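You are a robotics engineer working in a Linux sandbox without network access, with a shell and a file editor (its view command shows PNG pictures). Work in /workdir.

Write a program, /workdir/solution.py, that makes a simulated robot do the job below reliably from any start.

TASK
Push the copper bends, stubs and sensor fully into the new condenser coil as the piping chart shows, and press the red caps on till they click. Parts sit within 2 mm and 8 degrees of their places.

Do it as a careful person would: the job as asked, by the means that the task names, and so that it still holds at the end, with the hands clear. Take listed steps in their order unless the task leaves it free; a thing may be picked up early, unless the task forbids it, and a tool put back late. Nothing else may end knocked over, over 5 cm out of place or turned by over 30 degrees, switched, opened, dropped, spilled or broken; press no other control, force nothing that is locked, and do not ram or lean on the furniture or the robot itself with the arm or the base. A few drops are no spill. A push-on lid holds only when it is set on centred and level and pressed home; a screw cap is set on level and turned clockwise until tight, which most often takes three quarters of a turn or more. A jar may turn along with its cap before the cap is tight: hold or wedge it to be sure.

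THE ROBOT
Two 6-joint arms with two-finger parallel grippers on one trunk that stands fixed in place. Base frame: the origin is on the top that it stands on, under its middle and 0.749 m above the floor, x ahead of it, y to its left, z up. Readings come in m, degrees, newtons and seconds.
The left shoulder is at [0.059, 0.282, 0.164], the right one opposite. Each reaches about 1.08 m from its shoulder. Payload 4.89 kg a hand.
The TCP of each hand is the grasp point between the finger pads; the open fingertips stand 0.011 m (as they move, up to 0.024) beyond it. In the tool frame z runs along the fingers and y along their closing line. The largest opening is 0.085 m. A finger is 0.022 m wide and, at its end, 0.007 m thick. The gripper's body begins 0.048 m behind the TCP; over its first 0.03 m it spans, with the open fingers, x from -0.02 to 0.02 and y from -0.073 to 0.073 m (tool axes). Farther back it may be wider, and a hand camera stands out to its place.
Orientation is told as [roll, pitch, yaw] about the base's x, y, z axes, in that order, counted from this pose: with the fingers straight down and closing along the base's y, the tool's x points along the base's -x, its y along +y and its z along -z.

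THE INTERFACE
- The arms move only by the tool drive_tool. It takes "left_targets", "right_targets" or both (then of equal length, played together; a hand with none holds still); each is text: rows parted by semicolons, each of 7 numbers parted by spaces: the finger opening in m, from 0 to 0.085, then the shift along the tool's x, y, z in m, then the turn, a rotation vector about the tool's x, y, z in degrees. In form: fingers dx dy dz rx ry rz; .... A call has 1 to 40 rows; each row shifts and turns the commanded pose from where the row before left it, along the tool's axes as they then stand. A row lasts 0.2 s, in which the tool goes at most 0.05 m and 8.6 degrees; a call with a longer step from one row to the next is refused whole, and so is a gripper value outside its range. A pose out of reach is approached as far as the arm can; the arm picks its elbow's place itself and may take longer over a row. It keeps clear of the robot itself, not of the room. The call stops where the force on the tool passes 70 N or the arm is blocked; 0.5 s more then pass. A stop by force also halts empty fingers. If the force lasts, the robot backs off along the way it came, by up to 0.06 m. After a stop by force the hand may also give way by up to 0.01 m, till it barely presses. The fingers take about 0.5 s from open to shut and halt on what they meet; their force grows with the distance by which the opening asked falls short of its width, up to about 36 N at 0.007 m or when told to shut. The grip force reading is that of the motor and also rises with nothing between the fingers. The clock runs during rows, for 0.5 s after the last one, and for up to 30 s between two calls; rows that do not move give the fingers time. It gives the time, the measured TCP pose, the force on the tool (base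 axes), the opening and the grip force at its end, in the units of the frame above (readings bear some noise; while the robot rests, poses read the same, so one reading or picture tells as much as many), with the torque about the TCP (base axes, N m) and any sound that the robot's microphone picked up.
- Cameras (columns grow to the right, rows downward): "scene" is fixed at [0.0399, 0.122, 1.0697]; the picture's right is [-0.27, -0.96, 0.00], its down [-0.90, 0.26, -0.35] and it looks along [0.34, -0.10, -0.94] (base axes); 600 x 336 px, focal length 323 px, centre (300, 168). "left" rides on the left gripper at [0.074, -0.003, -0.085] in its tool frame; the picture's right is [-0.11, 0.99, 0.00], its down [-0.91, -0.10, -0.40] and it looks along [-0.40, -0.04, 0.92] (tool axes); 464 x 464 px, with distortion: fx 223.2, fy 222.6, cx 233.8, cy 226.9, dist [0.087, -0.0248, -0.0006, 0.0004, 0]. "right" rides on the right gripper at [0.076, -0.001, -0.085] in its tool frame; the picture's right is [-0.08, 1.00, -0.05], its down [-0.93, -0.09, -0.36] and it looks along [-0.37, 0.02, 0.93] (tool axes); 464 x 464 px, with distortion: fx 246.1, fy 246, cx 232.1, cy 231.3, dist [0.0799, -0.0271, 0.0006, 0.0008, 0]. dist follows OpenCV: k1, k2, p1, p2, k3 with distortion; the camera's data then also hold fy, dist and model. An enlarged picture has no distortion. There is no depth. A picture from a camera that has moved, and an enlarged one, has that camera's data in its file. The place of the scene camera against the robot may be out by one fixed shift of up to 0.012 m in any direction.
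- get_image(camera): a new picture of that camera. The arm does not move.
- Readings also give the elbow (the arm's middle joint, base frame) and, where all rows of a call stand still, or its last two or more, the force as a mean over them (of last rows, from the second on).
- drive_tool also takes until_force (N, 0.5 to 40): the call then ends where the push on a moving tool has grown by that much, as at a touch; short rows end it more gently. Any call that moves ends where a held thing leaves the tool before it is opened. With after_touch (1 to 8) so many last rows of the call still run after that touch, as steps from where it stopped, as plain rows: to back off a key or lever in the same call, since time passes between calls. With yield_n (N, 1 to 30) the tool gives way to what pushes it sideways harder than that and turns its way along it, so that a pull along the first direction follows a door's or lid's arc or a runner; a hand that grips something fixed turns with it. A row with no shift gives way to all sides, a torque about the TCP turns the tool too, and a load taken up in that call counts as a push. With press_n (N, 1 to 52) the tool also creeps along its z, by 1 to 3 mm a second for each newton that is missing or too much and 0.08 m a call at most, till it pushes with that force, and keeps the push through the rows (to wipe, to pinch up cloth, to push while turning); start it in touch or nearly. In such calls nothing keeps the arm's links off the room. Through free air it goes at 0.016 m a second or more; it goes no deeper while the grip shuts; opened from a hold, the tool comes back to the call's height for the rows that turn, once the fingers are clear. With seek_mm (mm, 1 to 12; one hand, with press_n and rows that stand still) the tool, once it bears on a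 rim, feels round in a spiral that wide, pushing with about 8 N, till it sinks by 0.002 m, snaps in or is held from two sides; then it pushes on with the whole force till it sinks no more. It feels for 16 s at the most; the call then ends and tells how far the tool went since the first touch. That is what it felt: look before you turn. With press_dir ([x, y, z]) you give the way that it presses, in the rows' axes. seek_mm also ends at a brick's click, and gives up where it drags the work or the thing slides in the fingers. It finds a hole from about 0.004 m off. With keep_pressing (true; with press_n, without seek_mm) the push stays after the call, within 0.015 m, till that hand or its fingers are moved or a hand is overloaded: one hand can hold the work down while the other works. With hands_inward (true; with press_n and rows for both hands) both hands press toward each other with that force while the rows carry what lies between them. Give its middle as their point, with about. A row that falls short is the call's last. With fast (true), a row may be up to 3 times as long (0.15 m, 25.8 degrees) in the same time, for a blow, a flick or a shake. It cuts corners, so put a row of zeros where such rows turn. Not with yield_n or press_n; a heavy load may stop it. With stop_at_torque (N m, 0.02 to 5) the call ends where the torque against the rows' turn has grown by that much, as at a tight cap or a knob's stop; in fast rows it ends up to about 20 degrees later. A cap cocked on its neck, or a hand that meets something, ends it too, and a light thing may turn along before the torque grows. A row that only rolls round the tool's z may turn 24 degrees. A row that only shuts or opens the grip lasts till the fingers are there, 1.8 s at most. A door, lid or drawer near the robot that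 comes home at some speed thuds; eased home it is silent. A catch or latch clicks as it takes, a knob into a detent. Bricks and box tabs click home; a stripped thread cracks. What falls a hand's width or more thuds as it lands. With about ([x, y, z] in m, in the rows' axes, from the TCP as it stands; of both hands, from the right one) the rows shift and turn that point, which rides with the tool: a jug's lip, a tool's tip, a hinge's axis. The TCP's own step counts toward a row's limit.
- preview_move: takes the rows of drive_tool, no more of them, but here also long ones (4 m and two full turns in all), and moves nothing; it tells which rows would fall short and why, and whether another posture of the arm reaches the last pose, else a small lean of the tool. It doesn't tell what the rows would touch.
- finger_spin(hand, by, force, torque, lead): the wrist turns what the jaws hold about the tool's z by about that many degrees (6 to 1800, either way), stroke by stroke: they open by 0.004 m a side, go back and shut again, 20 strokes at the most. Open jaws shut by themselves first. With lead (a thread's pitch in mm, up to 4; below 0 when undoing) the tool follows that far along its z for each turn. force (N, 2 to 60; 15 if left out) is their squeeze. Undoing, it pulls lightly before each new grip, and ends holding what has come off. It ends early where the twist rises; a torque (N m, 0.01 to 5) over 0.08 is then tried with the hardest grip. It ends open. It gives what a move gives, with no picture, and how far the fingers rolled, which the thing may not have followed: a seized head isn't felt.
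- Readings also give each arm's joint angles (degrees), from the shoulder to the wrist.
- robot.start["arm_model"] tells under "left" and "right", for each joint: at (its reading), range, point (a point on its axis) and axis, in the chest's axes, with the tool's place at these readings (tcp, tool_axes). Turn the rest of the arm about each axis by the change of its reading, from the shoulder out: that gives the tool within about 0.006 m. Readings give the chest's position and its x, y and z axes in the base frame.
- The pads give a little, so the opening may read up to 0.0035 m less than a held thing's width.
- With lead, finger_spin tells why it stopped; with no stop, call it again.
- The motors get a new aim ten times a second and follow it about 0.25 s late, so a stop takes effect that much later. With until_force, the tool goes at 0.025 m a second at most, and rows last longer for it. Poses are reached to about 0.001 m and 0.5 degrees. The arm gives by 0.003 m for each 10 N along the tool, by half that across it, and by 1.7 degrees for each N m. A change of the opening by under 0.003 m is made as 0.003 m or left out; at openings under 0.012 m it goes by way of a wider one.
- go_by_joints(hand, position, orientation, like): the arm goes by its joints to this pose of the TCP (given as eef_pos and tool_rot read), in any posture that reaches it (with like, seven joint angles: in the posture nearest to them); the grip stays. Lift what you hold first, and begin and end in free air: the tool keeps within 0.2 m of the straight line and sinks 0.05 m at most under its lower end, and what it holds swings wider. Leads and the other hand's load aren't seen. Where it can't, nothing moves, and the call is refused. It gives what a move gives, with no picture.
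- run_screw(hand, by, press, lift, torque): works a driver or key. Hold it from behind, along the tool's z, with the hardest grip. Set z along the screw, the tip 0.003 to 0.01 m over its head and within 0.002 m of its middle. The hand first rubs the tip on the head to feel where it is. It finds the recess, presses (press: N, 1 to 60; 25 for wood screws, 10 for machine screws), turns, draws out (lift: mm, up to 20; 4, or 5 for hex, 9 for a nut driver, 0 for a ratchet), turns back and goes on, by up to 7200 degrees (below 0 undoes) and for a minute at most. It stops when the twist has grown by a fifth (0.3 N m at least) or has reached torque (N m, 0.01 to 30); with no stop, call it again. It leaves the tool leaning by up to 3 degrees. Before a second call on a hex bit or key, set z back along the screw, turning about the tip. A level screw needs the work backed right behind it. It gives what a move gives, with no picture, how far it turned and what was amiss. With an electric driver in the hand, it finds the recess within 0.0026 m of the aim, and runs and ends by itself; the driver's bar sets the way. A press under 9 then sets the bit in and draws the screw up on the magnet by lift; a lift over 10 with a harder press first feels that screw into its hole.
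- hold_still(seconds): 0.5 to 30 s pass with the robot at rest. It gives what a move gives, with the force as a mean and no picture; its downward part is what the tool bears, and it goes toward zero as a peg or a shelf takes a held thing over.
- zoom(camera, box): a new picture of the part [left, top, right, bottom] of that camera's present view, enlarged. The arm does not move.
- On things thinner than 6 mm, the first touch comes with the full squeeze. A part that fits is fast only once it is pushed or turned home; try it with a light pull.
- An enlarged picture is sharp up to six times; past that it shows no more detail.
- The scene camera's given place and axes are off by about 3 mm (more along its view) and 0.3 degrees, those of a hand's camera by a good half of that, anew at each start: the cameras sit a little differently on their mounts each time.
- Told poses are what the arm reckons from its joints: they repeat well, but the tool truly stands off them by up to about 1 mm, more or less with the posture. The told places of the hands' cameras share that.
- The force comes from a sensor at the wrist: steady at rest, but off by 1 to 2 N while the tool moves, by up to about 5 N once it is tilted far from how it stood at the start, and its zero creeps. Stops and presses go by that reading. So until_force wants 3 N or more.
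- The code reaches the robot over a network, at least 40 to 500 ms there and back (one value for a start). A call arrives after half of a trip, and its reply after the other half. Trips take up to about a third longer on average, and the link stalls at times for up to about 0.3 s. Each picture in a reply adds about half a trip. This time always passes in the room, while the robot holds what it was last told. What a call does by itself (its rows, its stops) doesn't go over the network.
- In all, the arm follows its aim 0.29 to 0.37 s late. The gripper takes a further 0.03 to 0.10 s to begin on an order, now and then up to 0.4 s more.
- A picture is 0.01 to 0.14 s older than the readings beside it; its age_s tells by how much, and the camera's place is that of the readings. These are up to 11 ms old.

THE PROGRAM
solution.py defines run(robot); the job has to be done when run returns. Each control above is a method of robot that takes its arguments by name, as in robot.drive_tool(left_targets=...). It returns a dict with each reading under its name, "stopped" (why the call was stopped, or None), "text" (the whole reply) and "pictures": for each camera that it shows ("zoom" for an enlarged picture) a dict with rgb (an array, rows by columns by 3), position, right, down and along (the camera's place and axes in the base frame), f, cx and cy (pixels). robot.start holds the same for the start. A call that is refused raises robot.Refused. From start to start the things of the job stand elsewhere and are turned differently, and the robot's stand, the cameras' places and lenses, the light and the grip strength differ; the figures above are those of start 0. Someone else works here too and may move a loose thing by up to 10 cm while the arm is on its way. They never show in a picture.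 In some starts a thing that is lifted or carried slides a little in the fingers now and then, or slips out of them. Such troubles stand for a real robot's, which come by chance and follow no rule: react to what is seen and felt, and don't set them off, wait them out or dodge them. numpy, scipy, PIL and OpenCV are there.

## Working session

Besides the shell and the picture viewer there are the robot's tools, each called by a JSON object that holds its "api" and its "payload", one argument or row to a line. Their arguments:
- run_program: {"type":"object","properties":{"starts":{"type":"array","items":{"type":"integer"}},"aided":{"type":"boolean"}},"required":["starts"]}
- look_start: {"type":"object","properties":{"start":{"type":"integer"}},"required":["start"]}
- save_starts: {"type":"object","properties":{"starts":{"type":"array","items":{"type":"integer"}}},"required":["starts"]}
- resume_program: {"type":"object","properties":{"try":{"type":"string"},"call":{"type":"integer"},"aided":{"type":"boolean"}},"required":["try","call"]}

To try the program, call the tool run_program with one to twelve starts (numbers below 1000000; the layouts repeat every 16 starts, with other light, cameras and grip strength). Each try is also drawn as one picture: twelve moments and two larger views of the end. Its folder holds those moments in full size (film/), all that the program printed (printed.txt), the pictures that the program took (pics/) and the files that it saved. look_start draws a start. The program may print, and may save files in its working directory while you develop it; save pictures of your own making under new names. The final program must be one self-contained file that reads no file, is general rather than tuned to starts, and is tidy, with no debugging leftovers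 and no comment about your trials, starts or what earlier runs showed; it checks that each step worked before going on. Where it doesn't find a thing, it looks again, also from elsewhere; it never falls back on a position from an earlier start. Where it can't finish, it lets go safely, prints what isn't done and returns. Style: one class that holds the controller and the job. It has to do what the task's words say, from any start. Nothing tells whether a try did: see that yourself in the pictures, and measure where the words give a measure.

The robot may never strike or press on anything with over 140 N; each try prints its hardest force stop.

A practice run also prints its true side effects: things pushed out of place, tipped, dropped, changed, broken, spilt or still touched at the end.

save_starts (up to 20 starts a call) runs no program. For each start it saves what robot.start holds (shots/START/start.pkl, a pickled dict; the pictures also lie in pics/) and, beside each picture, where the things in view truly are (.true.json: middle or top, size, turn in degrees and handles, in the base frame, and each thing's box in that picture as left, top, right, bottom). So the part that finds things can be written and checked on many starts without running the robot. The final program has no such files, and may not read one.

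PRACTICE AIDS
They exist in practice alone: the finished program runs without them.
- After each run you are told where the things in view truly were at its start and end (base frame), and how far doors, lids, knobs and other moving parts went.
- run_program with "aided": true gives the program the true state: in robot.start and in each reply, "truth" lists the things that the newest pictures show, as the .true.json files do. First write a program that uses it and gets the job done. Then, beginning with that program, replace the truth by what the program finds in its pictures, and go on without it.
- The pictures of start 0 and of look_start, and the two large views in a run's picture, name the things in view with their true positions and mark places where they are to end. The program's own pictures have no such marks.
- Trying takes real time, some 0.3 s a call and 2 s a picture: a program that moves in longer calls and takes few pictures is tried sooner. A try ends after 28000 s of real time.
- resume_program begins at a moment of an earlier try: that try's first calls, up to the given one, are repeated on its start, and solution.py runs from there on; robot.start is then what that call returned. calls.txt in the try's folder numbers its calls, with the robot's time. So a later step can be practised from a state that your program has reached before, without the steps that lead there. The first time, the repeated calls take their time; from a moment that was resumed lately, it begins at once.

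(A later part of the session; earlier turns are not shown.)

```bash
cd /workdir/dev; sed -n 960,1420p main.py
```

```text
    def find_coil(self):
        for hand, x, y in (("right", 0.33, -0.08), ("right", 0.36, -0.2), ("left", 0.33, 0.05),
                           ("left", 0.42, -0.08), ("right", 0.42, -0.32), ("left", 0.3, 0.2)):
            if self.visit(hand, pose((x, y, 0.37))):
                view = self.look(hand)
                coil = self.spot_coil(view)
                if coil is not None:
                    self.visit(hand, pose((x, coil[1] + np.copysign(0.12, coil[1] - y), 0.36)))
                    return self.fit_coil([view, self.look(hand)], coil)[0]
        raise RuntimeError("the coil was not found")

    def calibrate(self, hand, coil):
        """Measures the coil as this arm reckons it: by views from all round, and by a touch."""
        frame, side, views, wide = raised(self.work, RIM_HEIGHT * self.scale), SIDE[hand], [], []
        for y, height, yaw, radius in ((0.12, 0.09, 0, 0.07), (0, 0.14, 80, 0.11), (0, 0.14, -30, 0.11),
                                       (0, 0.14, -140, 0.11), (0, 0.25, -60, 0.19), (-0.12, 0.09, 0, 0.07)):
            if self.visit(hand, frame @ pose((0.04 * (y != 0), y * side, height)), yaw * side):
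                views.append(self.look(hand, apply(frame, (0, y * side, 0)), radius))
                wide += [self.look(hand)] if len(views) in (2, 3) else []
        if len(views) < 3:
            raise RuntimeError(f"the {hand} hand cannot get over the coil")
        self.place_coil(hand, self.fit_coil(views, coil)[0])
        self.tone[hand, "zoom"], self.tone[hand, "whole"] = self.tone_of(views), self.tone_of(wide)
        coil, self.trim[hand] = self.fit_coil(views, coil, self.touch_coil(hand))
        self.place_coil(hand, coil)
        return coil

    def touch_coil(self, hand):
        """The height of the coil's rims, felt with the shut fingertips."""
        self.set_gap(hand, 0)
        spots = HOLES * self.scale + [0, 0, fingertip(0) + 0.03]
        choices = [(30 * abs(spot[1]), self.work @ downward(spot)) for spot in spots]
        above = self.easiest(hand, choices, 0, 0.025)
        self.travel(hand, above, [raised(above, -0.03)])
        zero = self.force(hand)
        self.go(hand, raised(above, -0.022), until_force=8)
        if self.feel_down(hand, raised(above, -0.04), 5) < 0.002:
            raise RuntimeError("the coil was not felt where it is seen")
        height = self.press(hand, zero + 11) - fingertip(0)
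        self.back_off(hand, 0.05)
        return height

    def locate_chart(self, view):
        """The chart as a solid, and a function that gives the colours at places on its diagram."""
        picture = blurred(view.rgb, 0.8)
        log = np.log(picture + 8)
        vivid = ramp(log.max(2) - log.min(2), 0.3, 0.7)
        lean = pose(turn=(0, 30, 0))

        def pixels(places, boards):
            flat = apply(lean, np.c_[0 * places[:, 0], places[:, 1], places[:, 0] + 0.196])
            x, y, yaw, size = np.atleast_2d(boards).T[..., None]
            foot = x + 1j * y + size * np.exp(1j * np.radians(yaw)) * (flat[:, :2] @ [1, 1j])
            return project(view, apply(self.work, np.dstack([foot.real, foot.imag, size * flat[:, 2]])))

        bars = grid(-0.08, (np.arange(-2, 3)[:, None] * 0.079 + [-0.03, 0, 0.03]).ravel())
        inked = np.vstack([HOLES[:, :2], WELL[:2], bars])
        blank = np.vstack([lattice((-0.095, -0.064, -0.028, 0.028), np.linspace(-0.17, 0.17, 8)),
                           lattice((-0.08, -0.013, 0.013), (-0.2, 0.2)),
                           grid(-0.08, np.arange(-1.5, 2) * 0.079)])

        def mismatch(boards, image):
            return sample(image, pixels(blank, boards)).mean(1) - sample(image, pixels(inked, boards)).mean(1)

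        boards = grid(np.arange(0.12, 0.27, 0.008), np.arange(-0.2, 0.2, 0.008), np.arange(-12, 13, 4.0),
                      (0.97, 1.0, 1.03)).reshape(-1, 4)
        soft, steps = blurred(vivid, 2.5), np.vstack([np.zeros(4), np.diag([0.005, 0.005, 2, 0.015])])
        rough = np.concatenate([mismatch(some, soft) for some in np.array_split(boards, 10)])
        best = min((minimize(lambda b: mismatch(b, soft)[0], board, method="Nelder-Mead",
                             options={"initial_simplex": board + steps})
                    for board in boards[np.argsort(rough)[:8]]), key=lambda result: result.fun).x
        paper = np.median(sample(picture, pixels(blank, best))[0], 0) + 1
        frame = self.work @ pose((*best[:2], 0), (0, 0, best[2])) @ lean
        solid = moved(frame, boxes(np.array(CHART) * best[3]))
        return solid, lambda places: sample(picture, pixels(places, best))[0] / paper

    @staticmethod
    def decode_chart(colours_at):
        """The (kind, holes) that the diagram shows, or None if they do not add up."""
        def tints(places):
            log = np.log(colours_at(places) + 0.05)
            return log - log.mean(1, keepdims=True)

        kinds = ("short", "tall", "necked", "collared", None)
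        legend = np.vstack([tints(grid(-0.08, np.arange(2, -2, -1) * 0.079)), np.zeros(3)])

        def read(places):
            return [kinds[i] for i in norm(tints(places)[:, None] - legend, axis=2).argmin(1)]

        marks = read(HOLES)
        found = [(kind, (i,)) for i, kind in enumerate(marks) if kind in ("necked", "collared")]
        for i, j in itertools.combinations(range(24), 2):
            kind = marks[i]
            if kind == marks[j] and abs(norm(HOLES[i] - HOLES[j]) - SPAN.get(kind, 0)) < 0.001:
                line = read(np.linspace(HOLES[i], HOLES[j], 15))
                if line[7] is not None and line.count(None) <= 2:
                    found.append((kind, (i, j)))
        return found if sorted(i for _, holes in found for i in holes) == list(range(24)) else None

    def read_chart(self):
        viewpoints = (0, 0, -38), (0.04, 0.1, -35), (0.03, -0.1, -35)
        for (x, y, pitch), hand in itertools.product(viewpoints, SIDE):
            if self.visit(hand, self.work @ pose((x, y, 0.34)), 0, pitch):
                solid, colours_at = self.locate_chart(self.look(hand))
                plan = self.decode_chart(colours_at)
                if plan:
                    break
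        else:
            raise RuntimeError("the piping chart could not be read")
        self.chart = solid
        for kind, holes in plan:
            ends = HOLES[list(holes)]
            label = "-".join(("front ", "back ")[i // 12] + str(i % 12 + 1) for i in holes)
            self.add_slot(kind, label, ends.mean(0), np.angle((ends[-1] - ends[0]) @ [1, 1j, 0], True))
            if kind == "collared":
                self.add_slot("cap", label, ends[0] + [0, 0, HEIGHT[kind] - DEPTH[kind]])
        self.add_slot("sensor", "the well", WELL)

    def add_slot(self, kind, label, mouth, yaw=0.0):
        seat = pose((mouth - [0, 0, DEPTH[kind]]) * self.scale, (0, 0, yaw))
        self.slots.append(SimpleNamespace(kind=kind, label=label, pose=seat, filled=False, home=False))

    def seat(self, hand, slot):
        """The pose of the part that sits home in this slot, as this arm reckons it."""
        return self.coil[hand] @ slot.pose

    def open_slots(self, kind):
        """The empty slots of this kind under which all that belongs there is home."""
        def under(low, high):
            return (norm((low.pose - high.pose)[:2, 3]) < 0.005
                    and (low.kind, high.kind) in (("short", "tall"), ("collared", "cap")))

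        return [slot for slot in self.slots if slot.kind == kind and not slot.filled
                and all(low.home for low in self.slots if under(low, slot))]

    # ------------------------------------------------------------------ seeing the parts

    def laid(self, kind, rotation):
        """The pose of a part so turned that touches the ground, its middle above the origin."""
        frame = rotation @ pose(-self.shape(kind).middle)
        return raised(frame, -apply(frame, self.shape(kind).rings)[..., 2].min())

    def stances(self, kind, step=15):
        """The poses in which a part can stand or lie on the bench."""
        turns = [(0, yaw) for yaw in range(0, 180, step)] if kind in SPAN else [(0, 0), (180, 0)]
        turns += [(90, yaw) for yaw in range(0, 360, step)]
        return [self.laid(kind, pose(turn=(0, 0, yaw)) @ pose(turn=(tilt, 0, 0))) for tilt, yaw in turns]

    def match(self, guesses, shifts, views):
        """For each group of shifts, a few shifted (kind, pose) that cover most of their colour."""
        centre = np.mean([apply(frame, self.shape(kind).middle) for kind, frame in guesses], 0)
        cells, scores = grid(np.arange(-54, 55), np.arange(-54, 55))[..., ::-1], 0
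        for view in views:
            origin, cell = project(view, centre), 0.0015 * pixels_per_metre(view, centre)
            votes = {colour: sample(blurred((2.4 * self.colour_map(view, colour) - 1) * view.seen, cell / 2),
                                    origin + cell * cells) for colour in ("copper", "red", "blue")}
            offsets, rows = (project(view, centre + shifts) - origin) / cell, []
            for kind, frame in guesses:
                rows.append(0)
                for colour, rings in self.shape(kind).pieces.items():
                    rings = project(view, apply(frame, rings[:, ::2]))
                    mask, corner = silhouette((rings - origin) / cell * 3, 2)
                    mask = cv2.blur(mask.astype(np.float32), (3, 3))[::3, ::3]
                    cover = cv2.filter2D(votes[colour], -1, mask, anchor=(0, 0),
                                         borderType=cv2.BORDER_CONSTANT)
                    rows[-1] += sample(cover, offsets + corner / 3 + 54)
            scores = scores + np.array(rows)
        found = []
        for group, table in zip(shifts, scores.swapaxes(0, 1)):
            found += varied((guesses[i][0], pose(group[table[i].argmax()]) @ guesses[i][1])
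                            for i in np.argsort(-table.max(1)))
        return found

    def outline(self, kind, frame, view):
        """Points of the part on its outline in this view, and the outline's normals there."""
        body = self.shape(kind)
        cell = pixels_per_metre(view, frame[:3, 3]) / 3000
        mask, corner = silhouette(project(view, apply(frame, body.rings)) / cell, 2)
        line = max(cv2.findContours(mask, cv2.RETR_EXTERNAL, cv2.CHAIN_APPROX_NONE)[0], key=len)[:, 0]
        normals = unit(np.roll(line, -4, 0) - np.roll(line, 4, 0))[::3, ::-1] * [-1, 1]
        tree = cKDTree(project(view, apply(frame, body.skin)) / cell - corner)
        return body.skin[tree.query(line[::3] + 3 * normals)[1]], normals

    def edges(self, kind, frame, view, reach):
        """For visible outline points: how far out the picture's edge lies, and how plain it is."""
        points, normals = self.outline(kind, frame, view)
        normals = normals * pixels_per_metre(view, frame[:3, 3])
        pixels, offsets = project(view, apply(frame, points)), np.linspace(-reach, reach, 31)
        lines = pixels[:, None] + normals[:, None] * offsets[:, None]
        step = 0.0005 * normals[:, None]
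        warmer, yellower = (sample(image, lines - step) - sample(image, lines + step)
                            for image in (view.warmth, view.yellow))
        fall = warmer if kind == "cap" else 0.8 * warmer + 0.4 * yellower
        if kind == "sensor":
            fall[points[:, 2] > 0.02105 * self.scale] *= -1
        fall *= np.exp(-(offsets / reach) ** 2 / 2)
        seen = np.minimum(sample(view.seen, pixels + 0.0015 * normals), sample(view.seen, pixels)) > 0.5
        plain = ramp(fall.max(1), 0.03, 0.12) * (fall.argmax(1) % 30 > 0)
        return points[seen], normals[seen], offsets[fall.argmax(1)][seen], plain[seen]

    def refine(self, kind, frame, views, spread):
        """Pulls a pose onto the edges in the views, as far as spread (shift, turn) makes likely."""
        pivot, change = pose(apply(frame, self.shape(kind).middle)), np.zeros(6)

        def changed(amounts):
            return pivot @ pose(*(amounts * spread).reshape(2, 3)) @ inv(pivot) @ frame

        for reach in (0.004, 0.003, 0.0025, 0.002, 0.0015, 0.0012):
            rows, wanted = [np.eye(6)], [-change]
            nudged = [changed(change + 0.01 * axis) for axis in np.vstack([np.zeros(6), np.eye(6)])]
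            for view in views:
                points, normals, off, plain = self.edges(kind, nudged[0], view, reach)
                out = np.array([(project(view, apply(trial, points)) * normals).sum(1) for trial in nudged])
                weight = np.sqrt(plain / (1 + (3 * off / reach) ** 2) ** 2) / 0.001
                rows.append(((out[1:] - out[0]) * 100 * weight / (normals ** 2).sum(1)).T)
                wanted.append(off * weight)
            change = change + np.linalg.lstsq(np.vstack(rows), np.concatenate(wanted), rcond=None)[0]
        return changed(change)

    def agreement(self, kind, frame, views):
        """From 0 to 1: how well the part's colours fill its silhouette and end there."""
        inside, union, body = 0.0, 1.0, self.shape(kind)
        for view in views:
            cell = pixels_per_metre(view, frame[:3, 3]) / 2000
            mask, corner = silhouette(project(view, apply(frame, body.rings)) / cell, 14)
            pixels = (np.indices(mask.shape)[::-1].transpose(1, 2, 0) + corner) * cell
            seen = sample(view.seen, pixels)
            colour = np.max([sample(self.colour_map(view, name), pixels) for name in body.pieces], 0) * seen
            inside += (colour * mask).sum()
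            union += (np.maximum(seen, 0.1) * mask + colour * (1 - mask)).sum()
        return inside / union

    def sharpness(self, kind, frame, views):
        """The share of the part's visible outline that lies on an edge in the views."""
        found = [self.edges(kind, frame, view, 0.002)[2:] for view in views]
        off, plain = (np.concatenate(values) for values in zip(*found))
        return (plain * ramp(abs(off), 0.0012, 0.0005)).sum() / (len(off) + 10)

    def fits(self, guesses, shifts, views, spread):
        """The likeliest of these guesses, each refined and rated by how well it explains close views."""
        found = []
        for kind, frame in self.match(guesses, shifts, views):
            frame = self.refine(kind, frame, views, np.array(spread))
            quality = math.sqrt(self.agreement(kind, frame, views) * self.sharpness(kind, frame, views))
            found.append(SimpleNamespace(kind=kind, pose=frame, quality=quality))
        return found

    def resting_guesses(self, point, reach, leaning=False):
        """The ways in which any part may rest near the point; small and large shifts at several heights."""
        foot, near = pose((*point[:2], self.work[2, 3])), np.arange(-reach, reach, 0.0015)
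        guesses = [(kind, foot @ stance) for kind in HEIGHT for stance in self.stances(kind)]
        if leaning:
            turns = Rotation.from_quat(self.random.normal(size=(500, 4))).as_rotvec(degrees=True)
            guesses = [(kind, foot @ self.laid(kind, pose(turn=turn)))
                       for kind in HEIGHT for turn in (turns if kind in SPAN else turns[:150])]
        shifts = grid(near, near, (0, 0.004, 0.008, 0.016)).reshape(-1, 4, 3).swapaxes(0, 1)
        return guesses, np.vstack([shifts * [0.3, 0.3, 1], shifts])

    def fit_resting(self, point, views):
        """The part that close views show at the point; rather one that rests in a likely way."""
        supports = [np.vstack([self.low_fixtures(rack), self.bench()]) for rack in (RACK, RACK_UNDER_GROOVES)]
        neighbours = [part for part in self.parts if norm(self.middle(part) - point) > 0.025]

        def merit(fit):
            skin = apply(fit.pose, self.shape(fit.kind).skin)
            afloat = ramp(min(abs(distances(skin, solids).min()) for solids in supports), 0.0012, 0.004)
            on_its_head = fit.kind != "cap" and fit.pose[2, 2] < -0.9
            surplus = all(slot.filled for slot in self.slots if slot.kind == fit.kind)
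            known = any(self.coincide(fit, part) for part in neighbours)
            return (fit.quality - 0.12 * afloat - 0.08 * on_its_head - 0.15 * surplus - 0.3 * known
                    - 3 * norm((self.middle(fit) - point)[:2]))

        found = []
        for leaning in (False, True):
            if max(map(merit, found), default=0) < 0.7:
                found += self.fits(*self.resting_guesses(point, 0.03, leaning), views,
                                   (0.005, 0.005, 0.002, 5 + 10 * leaning, 5 + 10 * leaning, 15))
        best = max(found, key=merit)
        if best.kind == "cap" and sum(self.cap_vote(best, view) for view in views) < 0:
            best.pose = best.pose @ pose(2 * self.shape("cap").middle, (180, 0, 0))
        return best

    def cap_vote(self, cap, view):
        """Above zero if the view bears out which end of the cap is its mouth, darker than its rim."""
        facing = unit(view.camera[:3, 3] - self.middle(cap)) @ cap.pose[:3, 2]
        ring = self.shape("cap").rings[0]
        end = cap.pose @ pose(2 * self.shape("cap").middle * (facing > 0))
        inner, rim = (project(view, apply(end, share * ring)) for share in (0.4, 0.8))
        hollow = ramp(abs(np.median(sample(view.light, rim)) - sample(view.light, inner)).mean(), 0.05, 0.25)
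        return (0.5 - hollow) * facing ** 3 * sample(view.seen, rim).min()

    def find_parts(self, views):
        """The loose parts on which overlapping views of the bench agree, taken off them one by one."""
        space = apply(self.work, grid(np.arange(-0.33, 0.385, 0.003), np.arange(-0.62, 0.6, 0.003),
                                      (0.008, 0.018, 0.03, 0.042, 0.054)))
        pixels = [project(view, space) for view in views]
        count = np.maximum(sum(sample(view.seen, where) for view, where in zip(views, pixels)), 1.4)
        parts, searched = [], set()
        for least_width in (1, 1, 3, 1):
            votes = sum(sample(np.maximum(view.warm, view.blue) * view.seen, where)
                        for view, where in zip(views, pixels))
            share = cv2.blur(votes / count, (least_width, least_width)).max(2)
            solid = cv2.dilate((share > 0.6).astype(np.uint8), np.ones((3, 3)))
            _, _, stats, middles = cv2.connectedComponentsWithStats(solid)
            spots = {(round(row), round(column), 1)
                     for column, row in middles[(stats[:, 4] > 12) & (stats[:, 2:4].max(1) < 60)]}
            for spot in sorted(spots - searched):
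                part = self.sight(space[spot], views)
                if part and not any(self.coincide(part, other) for other in parts):
                    parts.append(part)
                    for view in views:
                        self.rub_out(part, view)
            searched |= spots
        return parts

    def sight(self, point, views):
        """The part that the nearest of these distant views show at or beside the point, or None."""
        views = [view for view in views if sample(view.seen, project(view, point[None]))[0] > 0.5]
        views = sorted(views, key=lambda view: norm(view.camera[:3, 3] - point))[:4]
        guesses, shifts = self.resting_guesses(point, 0.036)
        best, most = None, 0.25
        for kind, frame in self.match(guesses, shifts.reshape(2, -1, 3), views) if views else []:
            quality = self.agreement(kind, frame, views)
            part = loose_part(kind, frame, quality)
            merit = quality - 6 * norm((self.middle(part) - point)[:2])
            if merit > most:
                best, most = part, merit
        return best

    def rub_out(self, part, view):
        rings = np.round(project(view, apply(part.pose, self.shape(part.kind).rings))).astype(np.int32)
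        for image, i in itertools.product((view.warm, view.blue), range(len(rings) - 1)):
            hull = cv2.convexHull(rings[i:i + 2].reshape(-1, 2))
            cv2.polylines(cv2.fillConvexPoly(image, hull, 0), [hull], True, 0, 3)

    def middle(self, part):
        return apply(part.pose, self.shape(part.kind).middle)

    def coincide(self, part, other):
        return norm(self.middle(part) - self.middle(other)) < 0.014

    def outlying(self, part):
        """Whether the part is out among the test leads, whose plugs resemble caps and lying stubs."""
        return part.pose[1, 3] - self.work[1, 3] > 0.42

    def survey(self):
        """Looks over the whole bench, each time from somewhat different places."""
        shift = (0.0, -0.05, 0.04)[self.surveys % 3]
        self.surveys += 1
        views = []
        for hand in (self.worker, OTHER[self.worker]):
            for x, y in ((0.0, 0.09), (0.2, 0.09), (0.2, 0.28), (0.0, 0.28), (0.0, 0.46), (0.2, 0.46)):
                spot = self.work @ pose((x + shift, (y + shift / 2) * SIDE[hand], 0))
                if self.visit(hand, raised(spot, 0.33)):
                    views.append(self.look_down(hand, spot[:3, 3]))
        if len(views) < 2:
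            raise RuntimeError("the bench could not be looked over")
        self.parts, self.surveyed = self.find_parts(views), True

    def examine(self, hand, part):
        """Settles a part's kind and pose by close views from two or three sides."""
        views, point = [], self.middle(part)
        for _ in range(3):
            self.travel(hand, self.vantage(hand, point, views))
            views.append(self.look_down(hand, point, 0.06))
            if len(views) > 1:
                fit = self.fit_resting(point, views)
                upright = abs(fit.pose[2, 2]) if fit.kind == "cap" else fit.pose[2, 2]
                if fit.quality > 0.7 and upright > 0.95:
                    break
        if fit.quality < 0.3 and part.quality > 0.45:
            raise self.missing(f"the {NAME[part.kind]} is gone on a closer look")
        doubtful = self.outlying(fit) and (fit.kind == "cap" or upright < 0.9)
        if fit.quality < (0.6 if doubtful else 0.5):
            part.quality = 0
            raise RuntimeError(f"what looked like a {NAME[part.kind]} is none on a closer look")
        part.kind, part.pose, part.quality, part.examined = fit.kind, fit.pose, fit.quality, True
        self.parts = [other for other in self.parts if other is part or not self.coincide(part, other)]

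    def missing(self, message):
        """The error for a part that is not where it was thought to be; it calls for a new survey."""
        self.surveyed = False
        return RuntimeError(message)

    def mark_held(self, view, point, gains, bench):
        """Marks the colours of a part in the fingers, without its dim mirror image on the pads."""
        self.mark_colours(view, point, gains, min(bench, 0.15))
        glow = blurred(view.balanced[..., 0], 1) + 1
        view.warm *= ramp(glow / np.average(glow, weights=view.warm + 1e-6), 0.2, 0.4)

    def look_at_held(self, hand):
        """The other hand's picture of this one's fingers, with its camera given in the tool frame."""
        point = np.array([0, 0, 0.03])
        view = self.look(OTHER[hand], apply(self.tool(hand), point))
        view.camera = inv(self.tool(hand)) @ self.coil[hand] @ inv(self.coil[OTHER[hand]]) @ view.camera
        self.mark_held(view, point, *self.tone[OTHER[hand], "zoom"])
        self.align_on_fingers(view, self.state[hand + "_opening"])
        return view

    @staticmethod
    def align_on_fingers(view, gap):
        """Shifts the camera till the fingers lie where it is darker than beside them, and masks them."""
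        eye, cells = view.camera[:3, 3], grid(np.arange(-25, 105), np.arange(-170, 170)) * 0.0003
        plane = cells @ np.array([[0, 0, 1], unit(np.cross(eye, [0, 0, 1]))])
        fingers = crossed(eye, plane - eye, padded(finger_solids(gap), -0.0004)).astype(np.float32)
        grey = 1 - np.maximum(view.warm, view.blue)
        light, weights = (sample(image, project(view, plane)) for image in (view.light, grey))
        beside = np.where(cv2.dilate(fingers, np.ones((1, 65))) > fingers, light, np.nan)
        wall = np.repeat([np.nanmedian(side) for side in np.hsplit(beside[:70], 2)], 170)
        votes = (2 * ramp(wall - light, 0.05, 0.2) - 1) * weights
        score = cv2.matchTemplate(votes, fingers[:, 32:-32], cv2.TM_CCORR)
        view.camera = pose(plane[0, 32] - plane[0, blurred(score, 1.5).argmax()]) @ view.camera
        view.seen = 1 - ramp(wall.max() - view.light, 0.2, 0.35) * grey

    def fit_held(self, views):
        """The part in the fingers, which may have slid and swung between the pads."""
        pinch, near = pose((0, 0, 0.018)), np.arange(-0.012, 0.0125, 0.001)
        guesses = [(self.held.kind, pinch @ pose(turn=(0, swing, 0)) @ inv(pinch) @ self.held.pose)
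                   for swing in range(-48, 49, 8)]
        shifts = np.array([share * lattice(near, 0, near) for share in (0.12, 1)])
        found = self.fits(guesses, shifts, views, (0.004, 0.0005, 0.004, 2, 10, 2))
        return max(found, key=lambda fit: fit.quality)

    def measure_held(self, hand):
        """Shows the part to the other hand, which measures how it sits in the fingers."""
        watcher, side, held = OTHER[hand], SIDE[hand], self.held
        beside = downward((0, -side * 0.34, -0.005), 90 * side, -64)
        offsets = lattice((0, -0.04, 0.04), side * np.arange(-0.08, 0.25, 0.04), (0, 0.04))
        posts = [(25 * abs(offset).sum(), self.work @ pose(offset + [0.12, side * 0.04, 0.24]) @ beside)
                 for offset in offsets]
        self.set_gap(watcher, WIDE)
        post, views, yaws = self.easiest(watcher, posts, WIDE, 0.015), [], (35, -35, 145, -145)
        for _ in range(2):
            shows = [(0, post @ inv(beside) @ downward((0, 0, 0), yaw)) for yaw in yaws]
            show = self.easiest(hand, shows, 0, 0.02)
            moves = [(watcher, post), (hand, show)]
            for either, goal in 2 * (moves if self.route(watcher, post) else moves[::-1]):
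                if not self.stands_at(either, goal):
                    self.travel(either, goal)
            views.append(self.look_at_held(hand))
            yaw = turn_of(inv(self.work) @ show @ DOWN)[2]
            yaws = (-yaw, 180 - yaw)
        fit = self.fit_held(views)
        if fit.quality < 0.5:
            raise RuntimeError(f"the {NAME[held.kind]} is not seen well in the fingers")
        # A slide along the fingers that shows at every pick is really a difference between the arms.
        if not held.measured:
            self.slides[hand].append((self.middle(fit) - self.middle(held))[2])
        held.pose, held.measured = raised(fit.pose, -np.median(self.slides[hand])), True

    # ------------------------------------------------------------------ choosing grips

    def grips(self, kind, frame):
        """The ways to take a resting part by either hand, cheapest first."""
        found = []
        for cost, hold, point, width in holds(kind, self.scale):
            tool = frame @ hold
            if abs(tool[2, 1]) > 0.35 or tool[2, 2] > -0.45:
                continue
            cost += 3 * (1 + tool[2, 2]) + 3 * abs(tool[2, 1])
            for hand in SIDE:
```

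```bash
cd /workdir/dev; sed -n 1420,1881p main.py
```

```text
            for hand in SIDE:
                joints = joints_for(hand, tool)
                if joints is not None:
                    strain = abs(joints[5] - joints[0]) / 300 + max(75 - joints[2], 0) / 12
                    on_its_side = SIDE[hand] * (tool[1, 3] + self.work[1, 3] / 2)
                    price = cost + strain - 3 * on_its_side + 0.3 * (hand != self.worker)
                    grip = SimpleNamespace(hand=hand, tool=tool, hold=inv(hold), point=point, drift=(0, 0),
                                           width=width, gap=round(width + JAW_SPARE, 3))
                    grip.cost = price + 3 * sum(alike(grip, other) for other in self.tried)
                    found.append(grip)
        return sorted(found, key=lambda grip: grip.cost)

    @staticmethod
    def way_out(choice):
        """Poses on the way up from a grip: between the jaws at first, then drifting as it says."""
        start = 0.012 * (np.array([0, 0, 1]) - choice.tool[2, 1] * choice.tool[:3, 1])
        return [choice.tool] + [pose(start + height * np.r_[choice.drift, 1]) @ choice.tool
                                for height in (0, 0.012, 0.028, 0.048)]

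    def room(self, choice, solids, need=LEAST_ROOM):
        """The least clearance on the way to and from a grip, or one that is less than needed."""
        joints = joints_for(choice.hand, choice.tool)
        least = -1.0 if joints is None else 0.002 * abs(joints - JOINT_RANGE).min()
        for tool in self.way_out(choice):
            if least >= need:
                least = min(least, self.clearance(choice.hand, tool, choice.gap, solids))
        return least

    def eased(self, grip, kind, solids):
        """The grip turned and shifted a little, to where it has most room."""
        pad, pinch = pose(apply(grip.hold, grip.point)), pose(grip.point)
        on_a_round = kind not in SPAN or grip.point[0] != 0
        limits = [20 * on_a_round, 10, 0.003, 0.8, 0.8]

        def altered(amounts):
            spin, pitch, aside, *drift = np.tanh(amounts) * limits
            hold = (pad @ pose((aside, 0, 0), (0, pitch, 0)) @ inv(pad) @ grip.hold
                    @ pinch @ pose(turn=(0, 0, spin)) @ inv(pinch))
            changes = {"tool": grip.tool @ grip.hold @ inv(hold), "hold": hold, "drift": drift}
            return SimpleNamespace(**{**vars(grip), **changes})

        def crowding(amounts):
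            way = self.way_out(altered(amounts))
            rooms = [self.clearance(grip.hand, tool, grip.gap, solids) for tool in way]
            return np.logaddexp.reduce(np.array(rooms) / -0.001) + 0.02 * amounts @ amounts

        simplex = np.vstack([np.zeros(5), 0.4 * np.eye(5)])
        return altered(minimize(crowding, simplex[0], method="Nelder-Mead",
                                options={"initial_simplex": simplex, "maxfev": 120}).x)

    def tight_grips(self, kind, grips, solids):
        """The roomiest of these grips that are unlike each other, each eased."""
        chosen = []
        for grip in sorted(grips, key=lambda grip: -self.clearance(grip.hand, grip.tool, grip.gap, solids)):
            if len(chosen) < 14 and not any(alike(grip, other) for other in chosen):
                chosen.append(grip)
        return sorted((self.eased(grip, kind, solids) for grip in chosen), key=lambda grip: grip.cost)

    def cheapest(self, choices, solids, need=LEAST_ROOM, usable=None):
        """Of choices sorted by cost, the best once lack of room is counted in; None if none fits."""
        best, least = None, np.inf
        for choice in choices:
            if choice.cost >= least:
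                break
            room = self.room(choice, solids, need)
            cost = choice.cost + 3 * max(1 - room / 0.008, 0) ** 2
            if room >= need and cost < least and (usable is None or usable(choice)):
                best, least = choice, cost
        return best

    def placings(self, grip, targets, lean):
        """The tool poses that put a gripped part at these (cost, pose, slot), cheapest first."""
        found, offset = [], inv(grip.hold)
        for cost, frame, slot in targets:
            tool = raised(frame @ offset, 0 if slot else 0.002)
            steep = -tool[2, 2] > math.cos(math.radians(lean)) and abs(tool[2, 1]) < 0.2
            joints = joints_for(grip.hand, tool) if steep else None
            if joints is not None:
                price = cost + abs(joints[5] - joints[0]) / 200 + abs(joints[4] - 90) / 60
                found.append(SimpleNamespace(hand=grip.hand, tool=tool, pose=frame, slot=slot, cost=price,
                                             drift=(0, 0), gap=round(grip.width + 0.007, 3)))
        return sorted(found, key=lambda placing: placing.cost)

    def way_in(self, search, grip, need=LEAST_ROOM):
        """How a part so gripped goes into an open slot, or None."""
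        targets = [(-6 * SIDE[grip.hand] * slot.pose[1, 3], self.seat(grip.hand, slot) @ spin, slot)
                   for slot in self.open_slots(search.kind) for spin in self.shape(search.kind).spins]
        return self.cheapest(self.placings(grip, targets, 56), search.solids, need)

    def free_spots(self, solids):
        """A few roomy places on the bench, each with the room round it."""
        spots = apply(self.work, lattice(np.arange(-0.14, 0.25, 0.02), np.arange(-0.36, 0.41, 0.02), 0))
        worth, found = np.minimum(distances(spots, solids), 0.09), []
        worth[norm(abs(spots[:, :2]) - abs(SHOULDER[:2]), axis=1) < 0.27] = 0
        while worth.max() > 0.04 and len(found) < 6:
            found.append((spots[worth.argmax()], worth.max()))
            worth[norm(spots - found[-1][0], axis=1) < 0.12] = 0
        return found

    def leading_on(self, search, choices, need, key, onward):
        """The cheapest choice from which there is a way onward; each key is looked into only once."""
        def usable(choice):
            if key(choice) not in search.known:
                search.known[key(choice)] = onward(choice)
            return search.known[key(choice)]

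        hopeful = (choice for choice in choices if search.known.get(key(choice), True))
        return self.cheapest(hopeful, search.solids, need, usable)

    def way_down(self, search, grip, moves, need=LEAST_ROOM):
        """How to set a gripped part on free bench, so many moves from its slot (0: anyhow), or None."""
        kind, body = search.kind, self.shape(search.kind)
        if moves == 0:
            height = max(apply(grip.hold, body.skin)[:, 2].max(), fingertip(0) + 0.002)
            stances = [pose((0, 0, height), turn) @ DOWN @ grip.hold for turn in ALL_ROUND[::2]]
        else:
            stances = [pose(turn=turn) for turn in ALL_ROUND[::2]]
            stances += [lying @ spin for lying in self.stances(kind, 45)[-8:] for spin in body.spins]
        here = self.aim[grip.hand][:3, 3]
        targets = [(norm(spot - here) - 20 * room - 4 * stance[2, 2], pose(spot) @ stance, None)
                   for spot, room in search.spots for stance in stances]

        def onward(rest):
            return moves == 0 or self.way_up(search, self.grips(kind, rest.pose), moves, search.spare)

        return self.leading_on(search, self.placings(grip, targets, 68), need,
                               lambda rest: (moves, signature(kind, rest.pose)), onward)

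    def way_up(self, search, grips, moves, need=LEAST_ROOM):
        """The best of the grips from which a resting part gets into a slot in so many moves, or None."""
        def onward(grip):
            if moves == 1:
                return self.way_in(search, grip, search.spare / 3)
            return self.way_down(search, grip, moves - 1, search.spare)

        return self.leading_on(search, grips, need,
                               lambda grip: (moves, signature(search.kind, grip.hold), grip.hand), onward)

    def searches(self, kind, solids):
        """Searches for a way into a slot, with their numbers of moves: first those with room to spare."""
        roomy, tight = (SimpleNamespace(kind=kind, solids=solids, spots=self.free_spots(solids),
                                        spare=spare, known={}) for spare in (0.0075, 0.003))
        return (roomy, 1), (roomy, 2), (tight, 1), (roomy, 3), (tight, 2)

    def plan_grip(self, part):
        """The grip with which a resting part's way into a slot begins, or None."""
        solids, grips = self.obstacles(but=part), self.grips(part.kind, part.pose)
        searches = self.searches(part.kind, solids)
        best = self.way_up(searches[0][0], grips, 1, 0.003)
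        if best is None:
            grips = sorted(grips + self.tight_grips(part.kind, grips, solids), key=lambda grip: grip.cost)
        for search, moves in searches:
            best = best or self.way_up(search, grips, moves)
        return best

    def touches(self, skin, solids):
        """Ways to lay the shut fingertips on top of these points, with their room; the steepest first."""
        offsets = skin - skin[:, None]
        crest = skin[~((norm(offsets[..., :2], axis=2) < 0.01) & (offsets[..., 2] > 0.001)).any(1)]
        found = []

        def add(angles):
            lean, towards, yaw = angles
            leaning = pose(self.random.choice(crest), (0, 0, towards)) @ pose(turn=(lean, 0, 0))
            tool = leaning @ downward((0, 0, 0), yaw)
            tool = tool @ pose((*np.tanh(10 * tool[2, :2]) * [0.011, 0.007], -fingertip(0)))
            for hand in SIDE:
                room = self.clearance(hand, tool, 0, solids)
                found.append(SimpleNamespace(hand=hand, tool=tool, angles=angles, room=room))

        for angles in self.random.uniform(0, (60, 360, 360), (3000, 3)):
            add(angles)
        for spread in (8, 4):
            for touch in sorted(found, key=lambda touch: -touch.room)[:40] * 20:
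                add(self.random.normal(touch.angles, spread))
        return sorted(found, key=lambda touch: touch.angles[0])

    def plan_drag(self, part):
        """How shut fingertips can draw a part towards open bench: the hand, its pose and the shift."""
        solids, skin = self.obstacles(but=part), apply(part.pose, self.shape(part.kind).skin[::5])

        def crowding(shift):
            gaps = [distances(skin + share * shift, solids).min() for share in (0.2, 0.4, 0.7, 1)]
            headroom = distances(skin + shift + [0, 0, 0.08], solids).min()
            return -20 * min(min(gaps) + 0.001, 0) - min(gaps[-1], 0.02) - headroom

        touches = self.touches(skin, solids)
        shifts = sorted((pose(turn=turn)[:3, 0] * 0.04 for turn in ALL_ROUND), key=crowding)[:6]
        for need, shift, touch in itertools.product((0.003, LEAST_ROOM), shifts, touches):
            way = (pose(share * step) @ touch.tool
                   for share in (1, 0.5) for step in (shift, shift + [0, 0, 0.04]))
            if touch.room > need and all(self.clearance(touch.hand, tool, 0, solids) > need for tool in way):
                return touch.hand, touch.tool, shift
        raise RuntimeError(f"the {NAME[part.kind]} cannot be reached where it is")

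    # ------------------------------------------------------------------ handling one part

    def spans(self, hand, width):
        return -0.0035 < self.state[hand + "_opening"] - width < 0.005

    def check_grip(self):
        hand, held = self.worker, self.held
        fallen = "left the tool" in str(self.state["stopped"])
        if self.spans(hand, held.width) and not fallen:
            return
        self.aim = {either: self.tool(either) for either in SIDE}
        held.width = self.state[hand + "_opening"]
        if fallen or held.width < 0.003:
            self.held = None
            # It may have dropped into a slot right below; pressing there will tell.
            for slot in self.open_slots(held.kind):
                slot.filled = norm((self.seat(hand, slot) - self.aim[hand] @ held.pose)[:2, 3]) < 0.01
        raise self.missing(f"the {NAME[held.kind]} has slipped")

    def pick(self, part, grip):
        hand, solids = grip.hand, self.obstacles(but=part)
        self.worker = hand
        self.tried.append(grip)
        self.set_gap(hand, grip.gap)
        self.travel(hand, self.way_out(grip)[-1], [grip.tool])
        view = self.look_down(hand, self.middle(part), 0.05)
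        frame = self.refine(part.kind, part.pose, [view], np.array([0.002, 0.002, 1e-5, 0.01, 0.01, 1]))
        if len(self.edges(part.kind, frame, view, 0.002)[0]) < 25:
            frame = part.pose
        elif self.sharpness(part.kind, frame, [view]) < 0.35:
            raise self.missing(f"the {NAME[part.kind]} is no longer where it was")
        way = [frame @ inv(part.pose) @ tool for tool in self.way_out(grip)]
        part.blocked = not self.follow(hand, way[-2::-1], until_force=10)
        if part.blocked:
            raise RuntimeError(f"the fingers met something on their way to the {NAME[part.kind]}")
        self.set_gap(hand, 0)
        if not self.spans(hand, grip.width):
            self.set_gap(hand, grip.gap)
            raise self.missing(f"the fingers missed the {NAME[part.kind]}")
        self.held = SimpleNamespace(kind=part.kind, pose=inv(self.tool(hand)) @ frame, width=grip.width,
                                    measured=False)
        self.parts = [other for other in self.parts if other is not part]
        load, gap = self.load(hand), round(grip.width, 3)

        def lift(shift):
            return [pose((*shift, 0)) @ tool for tool in way[1:]]

        def ease(shift):
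            room = min(self.clearance(hand, tool, gap, solids, load=load) for tool in lift(shift)[1:])
            return min(room, 0.005) - norm(shift) / 10

        shift = max(lattice((0, -0.006, 0.006), (0, -0.006, 0.006)), key=ease)
        self.go(hand, raised(way[0], 0.003), *lift(shift))

    def drag(self, part):
        """Slides a part out of a corner or a heap in which the fingers cannot close on it."""
        hand, tool, shift = self.plan_drag(part)
        self.set_gap(hand, 0)
        self.travel(hand, raised(pose(shift) @ tool, 0.04), [tool])
        zero = self.force(hand)
        if self.follow(hand, [raised(pose(0.2 * shift) @ tool, 0.02), raised(tool, 0.004)], until_force=5):
            self.feel_down(hand, raised(tool, -0.005), 3)
        self.press(hand, zero + 6)
        self.follow(hand, [pose(shift) @ self.aim[hand]], 0.003, until_force=15)
        self.back_off(hand, 0.04)
        self.mishaps.append(self.middle(part))
        part.pose, part.examined, part.blocked = pose(0.7 * shift) @ part.pose, False, False

    def let_go(self, hand, gap, height):
        self.set_gap(hand, gap)
        self.held = None
        self.back_off(hand, height)

    def set_down(self, rest):
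        hand, kind = rest.hand, self.held.kind
        self.travel(hand, raised(rest.tool, 0.05), [rest.tool])
        self.go(hand, raised(rest.tool, 0.003), until_force=8)
        self.feel_down(hand, raised(rest.tool, -0.007), 3)
        self.parts.append(loose_part(kind, rest.pose, 1.0))
        self.let_go(hand, rest.gap + 0.006, 0.06)

    def insert(self, placing):
        """Leads the part in as far as its tight fit and lets go; False if it would not enter."""
        hand, tool, depth = placing.hand, placing.tool, DEPTH[placing.slot.kind]
        above = raised(tool, depth + 0.03)
        self.travel(hand, above, [tool])
        # A cap that clicks while the fingers hold it stays high, so it is let go short of its catch.
        lowest = 0.003 if placing.slot.kind == "cap" else -0.007

        def push(force):
            goal = raised(self.aim[hand], tool[2, 3] - self.aim[hand][2, 3] + lowest)
            return self.feel_down(hand, goal, force) + lowest

        if self.follow(hand, [raised(tool, depth + 0.002)], until_force=8):
            left = push(8)
            if left > 0.004:
                left = push(16)
            if abs(left - depth) < 0.003:
                way = [float(v) for v in -self.aim[hand][2, :3]]
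                self.drive(hand, [STILL] * 3, press_n=18, press_dir=way, seek_mm=4)
                self.aim[hand] = self.tool(hand)
                left = push(16)
            if depth - 0.0045 < left < depth - 0.0015:
                left = push(30)
            if -0.003 < left < depth - 0.003:
                placing.slot.filled = True
                crown = placing.pose[2, 3] + HEIGHT[placing.slot.kind]
                self.let_go(hand, placing.gap, crown + fingertip(0) + 0.022 - tool[2, 3])
                return True
        self.back_off(hand, above[2, 3] - self.aim[hand][2, 3], 0.01)
        return False

    def press_home(self, hand, slot):
        """Presses on the part with the shut fingertips, and checks how deep it then sits."""
        top = apply(self.seat(hand, slot), (0, 0, HEIGHT[slot.kind] * self.scale + fingertip(0)))
        yaw = turn_of(self.seat(hand, slot))[2]
        hover, solids = DEPTH[slot.kind] + 0.004, self.obstacles()
        tools = [downward(top + [0, 0, hover], yaw + turn) for turn in range(0, 360, 15)]
        # To press, the arm aims deeper than it gets, and it takes no aim that is too close to itself.
        choices = [(3 * (self.clearance(hand, raised(tool, -hover - 0.022), 0, trunk()) < 0), tool)
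                   for tool in tools]

        def has_room_below(tool):
            return self.clearance(hand, raised(tool, 0.004 - hover), 0, solids) > 0.002

        above = self.easiest(hand, choices, 0, 0.008, has_room_below)
        self.set_gap(hand, 0)
        self.travel(hand, above, [raised(above, -hover)])
        zero = self.force(hand)
        self.follow(hand, [raised(above, -hover - 0.004)], 0.0025, until_force=5)
        proud = self.tool(hand)[2, 3] - top[2]
        caps_home = sum(other.home for other in self.slots if other.kind == "cap")
        for force in PRESS_FORCES:
            if not slot.home and -0.0025 < proud < DEPTH[slot.kind] - 0.002:
                proud = self.press(hand, zero + force) - top[2]
                clicked = slot.kind != "cap" or self.clicks > caps_home
                slot.home = clicked and -0.0025 < proud < SEATED_WITHIN
        self.back_off(hand, 0.05)
        slot.filled = proud > -0.0025
        if not slot.filled:
            raise self.missing(f"no {NAME[slot.kind]} is felt at {slot.label}")
        if not slot.home:
            raise RuntimeError(f"the {NAME[slot.kind]} at {slot.label} does not go home")

    def present_grip(self):
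        return SimpleNamespace(hand=self.worker, hold=self.held.pose, width=self.held.width)

    def handle(self, part, kinds):
        """Brings a part into its slot, or to a free spot where it can be gripped better."""
        grip = self.cheapest(self.grips(part.kind, part.pose), self.obstacles(but=part))
        hand = grip.hand if grip else "left" if part.pose[1, 3] > 0 else "right"
        second_opinion = self.failures(self.middle(part)) == 1 and not self.outlying(part)
        self.examine(OTHER[hand] if second_opinion else hand, part)
        if part.kind not in kinds or not self.open_slots(part.kind):
            return
        grip = None if part.blocked and part.quality < 0.75 else self.plan_grip(part)
        if grip is None:
            self.drag(part)
            return
        self.pick(part, grip)
        search, _ = self.searches(part.kind, self.obstacles())[0]
        for _ in range(3):
            self.measure_held(self.worker)
            placing = self.way_in(search, self.present_grip())
            if placing is None:
                break
            if self.insert(placing):
                self.press_home(self.worker, placing.slot)
                return
        self.put_aside()

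    def put_aside(self):
        searches = self.searches(self.held.kind, self.obstacles())
        for search, moves in (*searches[:3], (searches[0][0], 0)):
            rest = self.way_down(search, self.present_grip(), moves)
            if rest:
                self.set_down(rest)
                return
        raise RuntimeError(f"there is no room to set the {NAME[self.held.kind]} down")

    def recover(self):
        """After a step that failed: lifts the hands out of the work and frees them."""
        for hand in SIDE:
            if self.tool(hand)[2, 3] < self.work[2, 3] + 0.2:
                self.follow(hand, [raised(self.aim[hand], 0.05)], 0.02, until_force=20)
        if self.held is not None:
            self.put_aside()

    # ------------------------------------------------------------------ the job

    def prepare(self):
        for hand in SIDE:
            x, y, z = self.aim[hand][:3, 3]
            self.go(hand, raised(self.aim[hand], max(0.38 - z, 0)), downward((min(x, 0.45), y, 0.38)))
        coil = self.find_coil()
        for hand in ("right", "left"):
            self.place_coil(hand, coil)
            coil = self.calibrate(hand, coil)
        self.worker = "left"
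        self.read_chart()

    def attempt(self, step, *arguments):
        try:
            step(*arguments)
            return True
        except (RuntimeError, ValueError, cv2.error) as trouble:
            print("Setback:", trouble)
            return False

    def failures(self, place):
        return sum(norm(place - mishap) < 0.02 for mishap in self.mishaps)

    def next_step(self, kinds, thorough):
        """The step that brings this stage on, its arguments and its place; None if there is none.

        A thorough search also takes a close look at what seemed to be parts of other kinds.
        """
        for slot in self.slots:
            place = (self.work @ slot.pose)[:3, 3]
            if slot.kind in kinds and slot.filled and not slot.home and self.failures(place) < 3:
                hands = sorted(SIDE, key=lambda hand: -SIDE[hand] * place[1])
                return self.press_home, (hands[self.failures(place) % 2], slot), place
        wanted = [kind for kind in kinds if self.open_slots(kind)]
        choice = [part for part in self.parts if part.quality > 0 and self.failures(self.middle(part)) < 3
                  and part.kind in (wanted if part.examined else NAME if thorough else kinds)]
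        if not wanted or not choice:
            return None
        part = min(choice, key=lambda part: 2 * self.failures(self.middle(part)) + (part.pose[2, 2] < 0.9)
                   + 5 * max(0.6 - part.quality, 0) + 2 * self.outlying(part)
                   - SIDE[self.worker] * part.pose[1, 3])
        return self.handle, (part, kinds), self.middle(part)

    def do_stage(self, kinds):
        slots = [slot for slot in self.slots if slot.kind in kinds and not slot.home]
        self.mishaps, self.tried, searches = [], [], 0
        for _ in range(45 + 4 * len(slots)):
            if self.held is not None:
                self.attempt(self.recover)
                continue
            wanted = any(self.open_slots(kind) for kind in kinds)
            if wanted and not self.surveyed:
                self.attempt(self.survey)
            found = self.next_step(kinds, searches == 2)
            if found is None:
                if not wanted or searches == 3:
                    return
                searches, self.surveyed = searches + 1, False
            elif not self.attempt(found[0], *found[1]):
                self.mishaps.append(found[2])
                self.attempt(self.recover)

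    def run(self):
        if self.attempt(self.prepare):
            for kinds in STAGES:
                self.do_stage(kinds)
        self.attempt(self.recover)
        for hand in SIDE:
            self.attempt(self.park, hand)
        undone = [f"{NAME[slot.kind]} at {slot.label}" for slot in self.slots if not slot.home]
        if undone or not self.slots:
            print("Not done:", ", ".join(undone) or "no part is fitted")
        else:
            print("All parts are pressed home.")


def run(robot):
    CoilFitter(robot).run()
```

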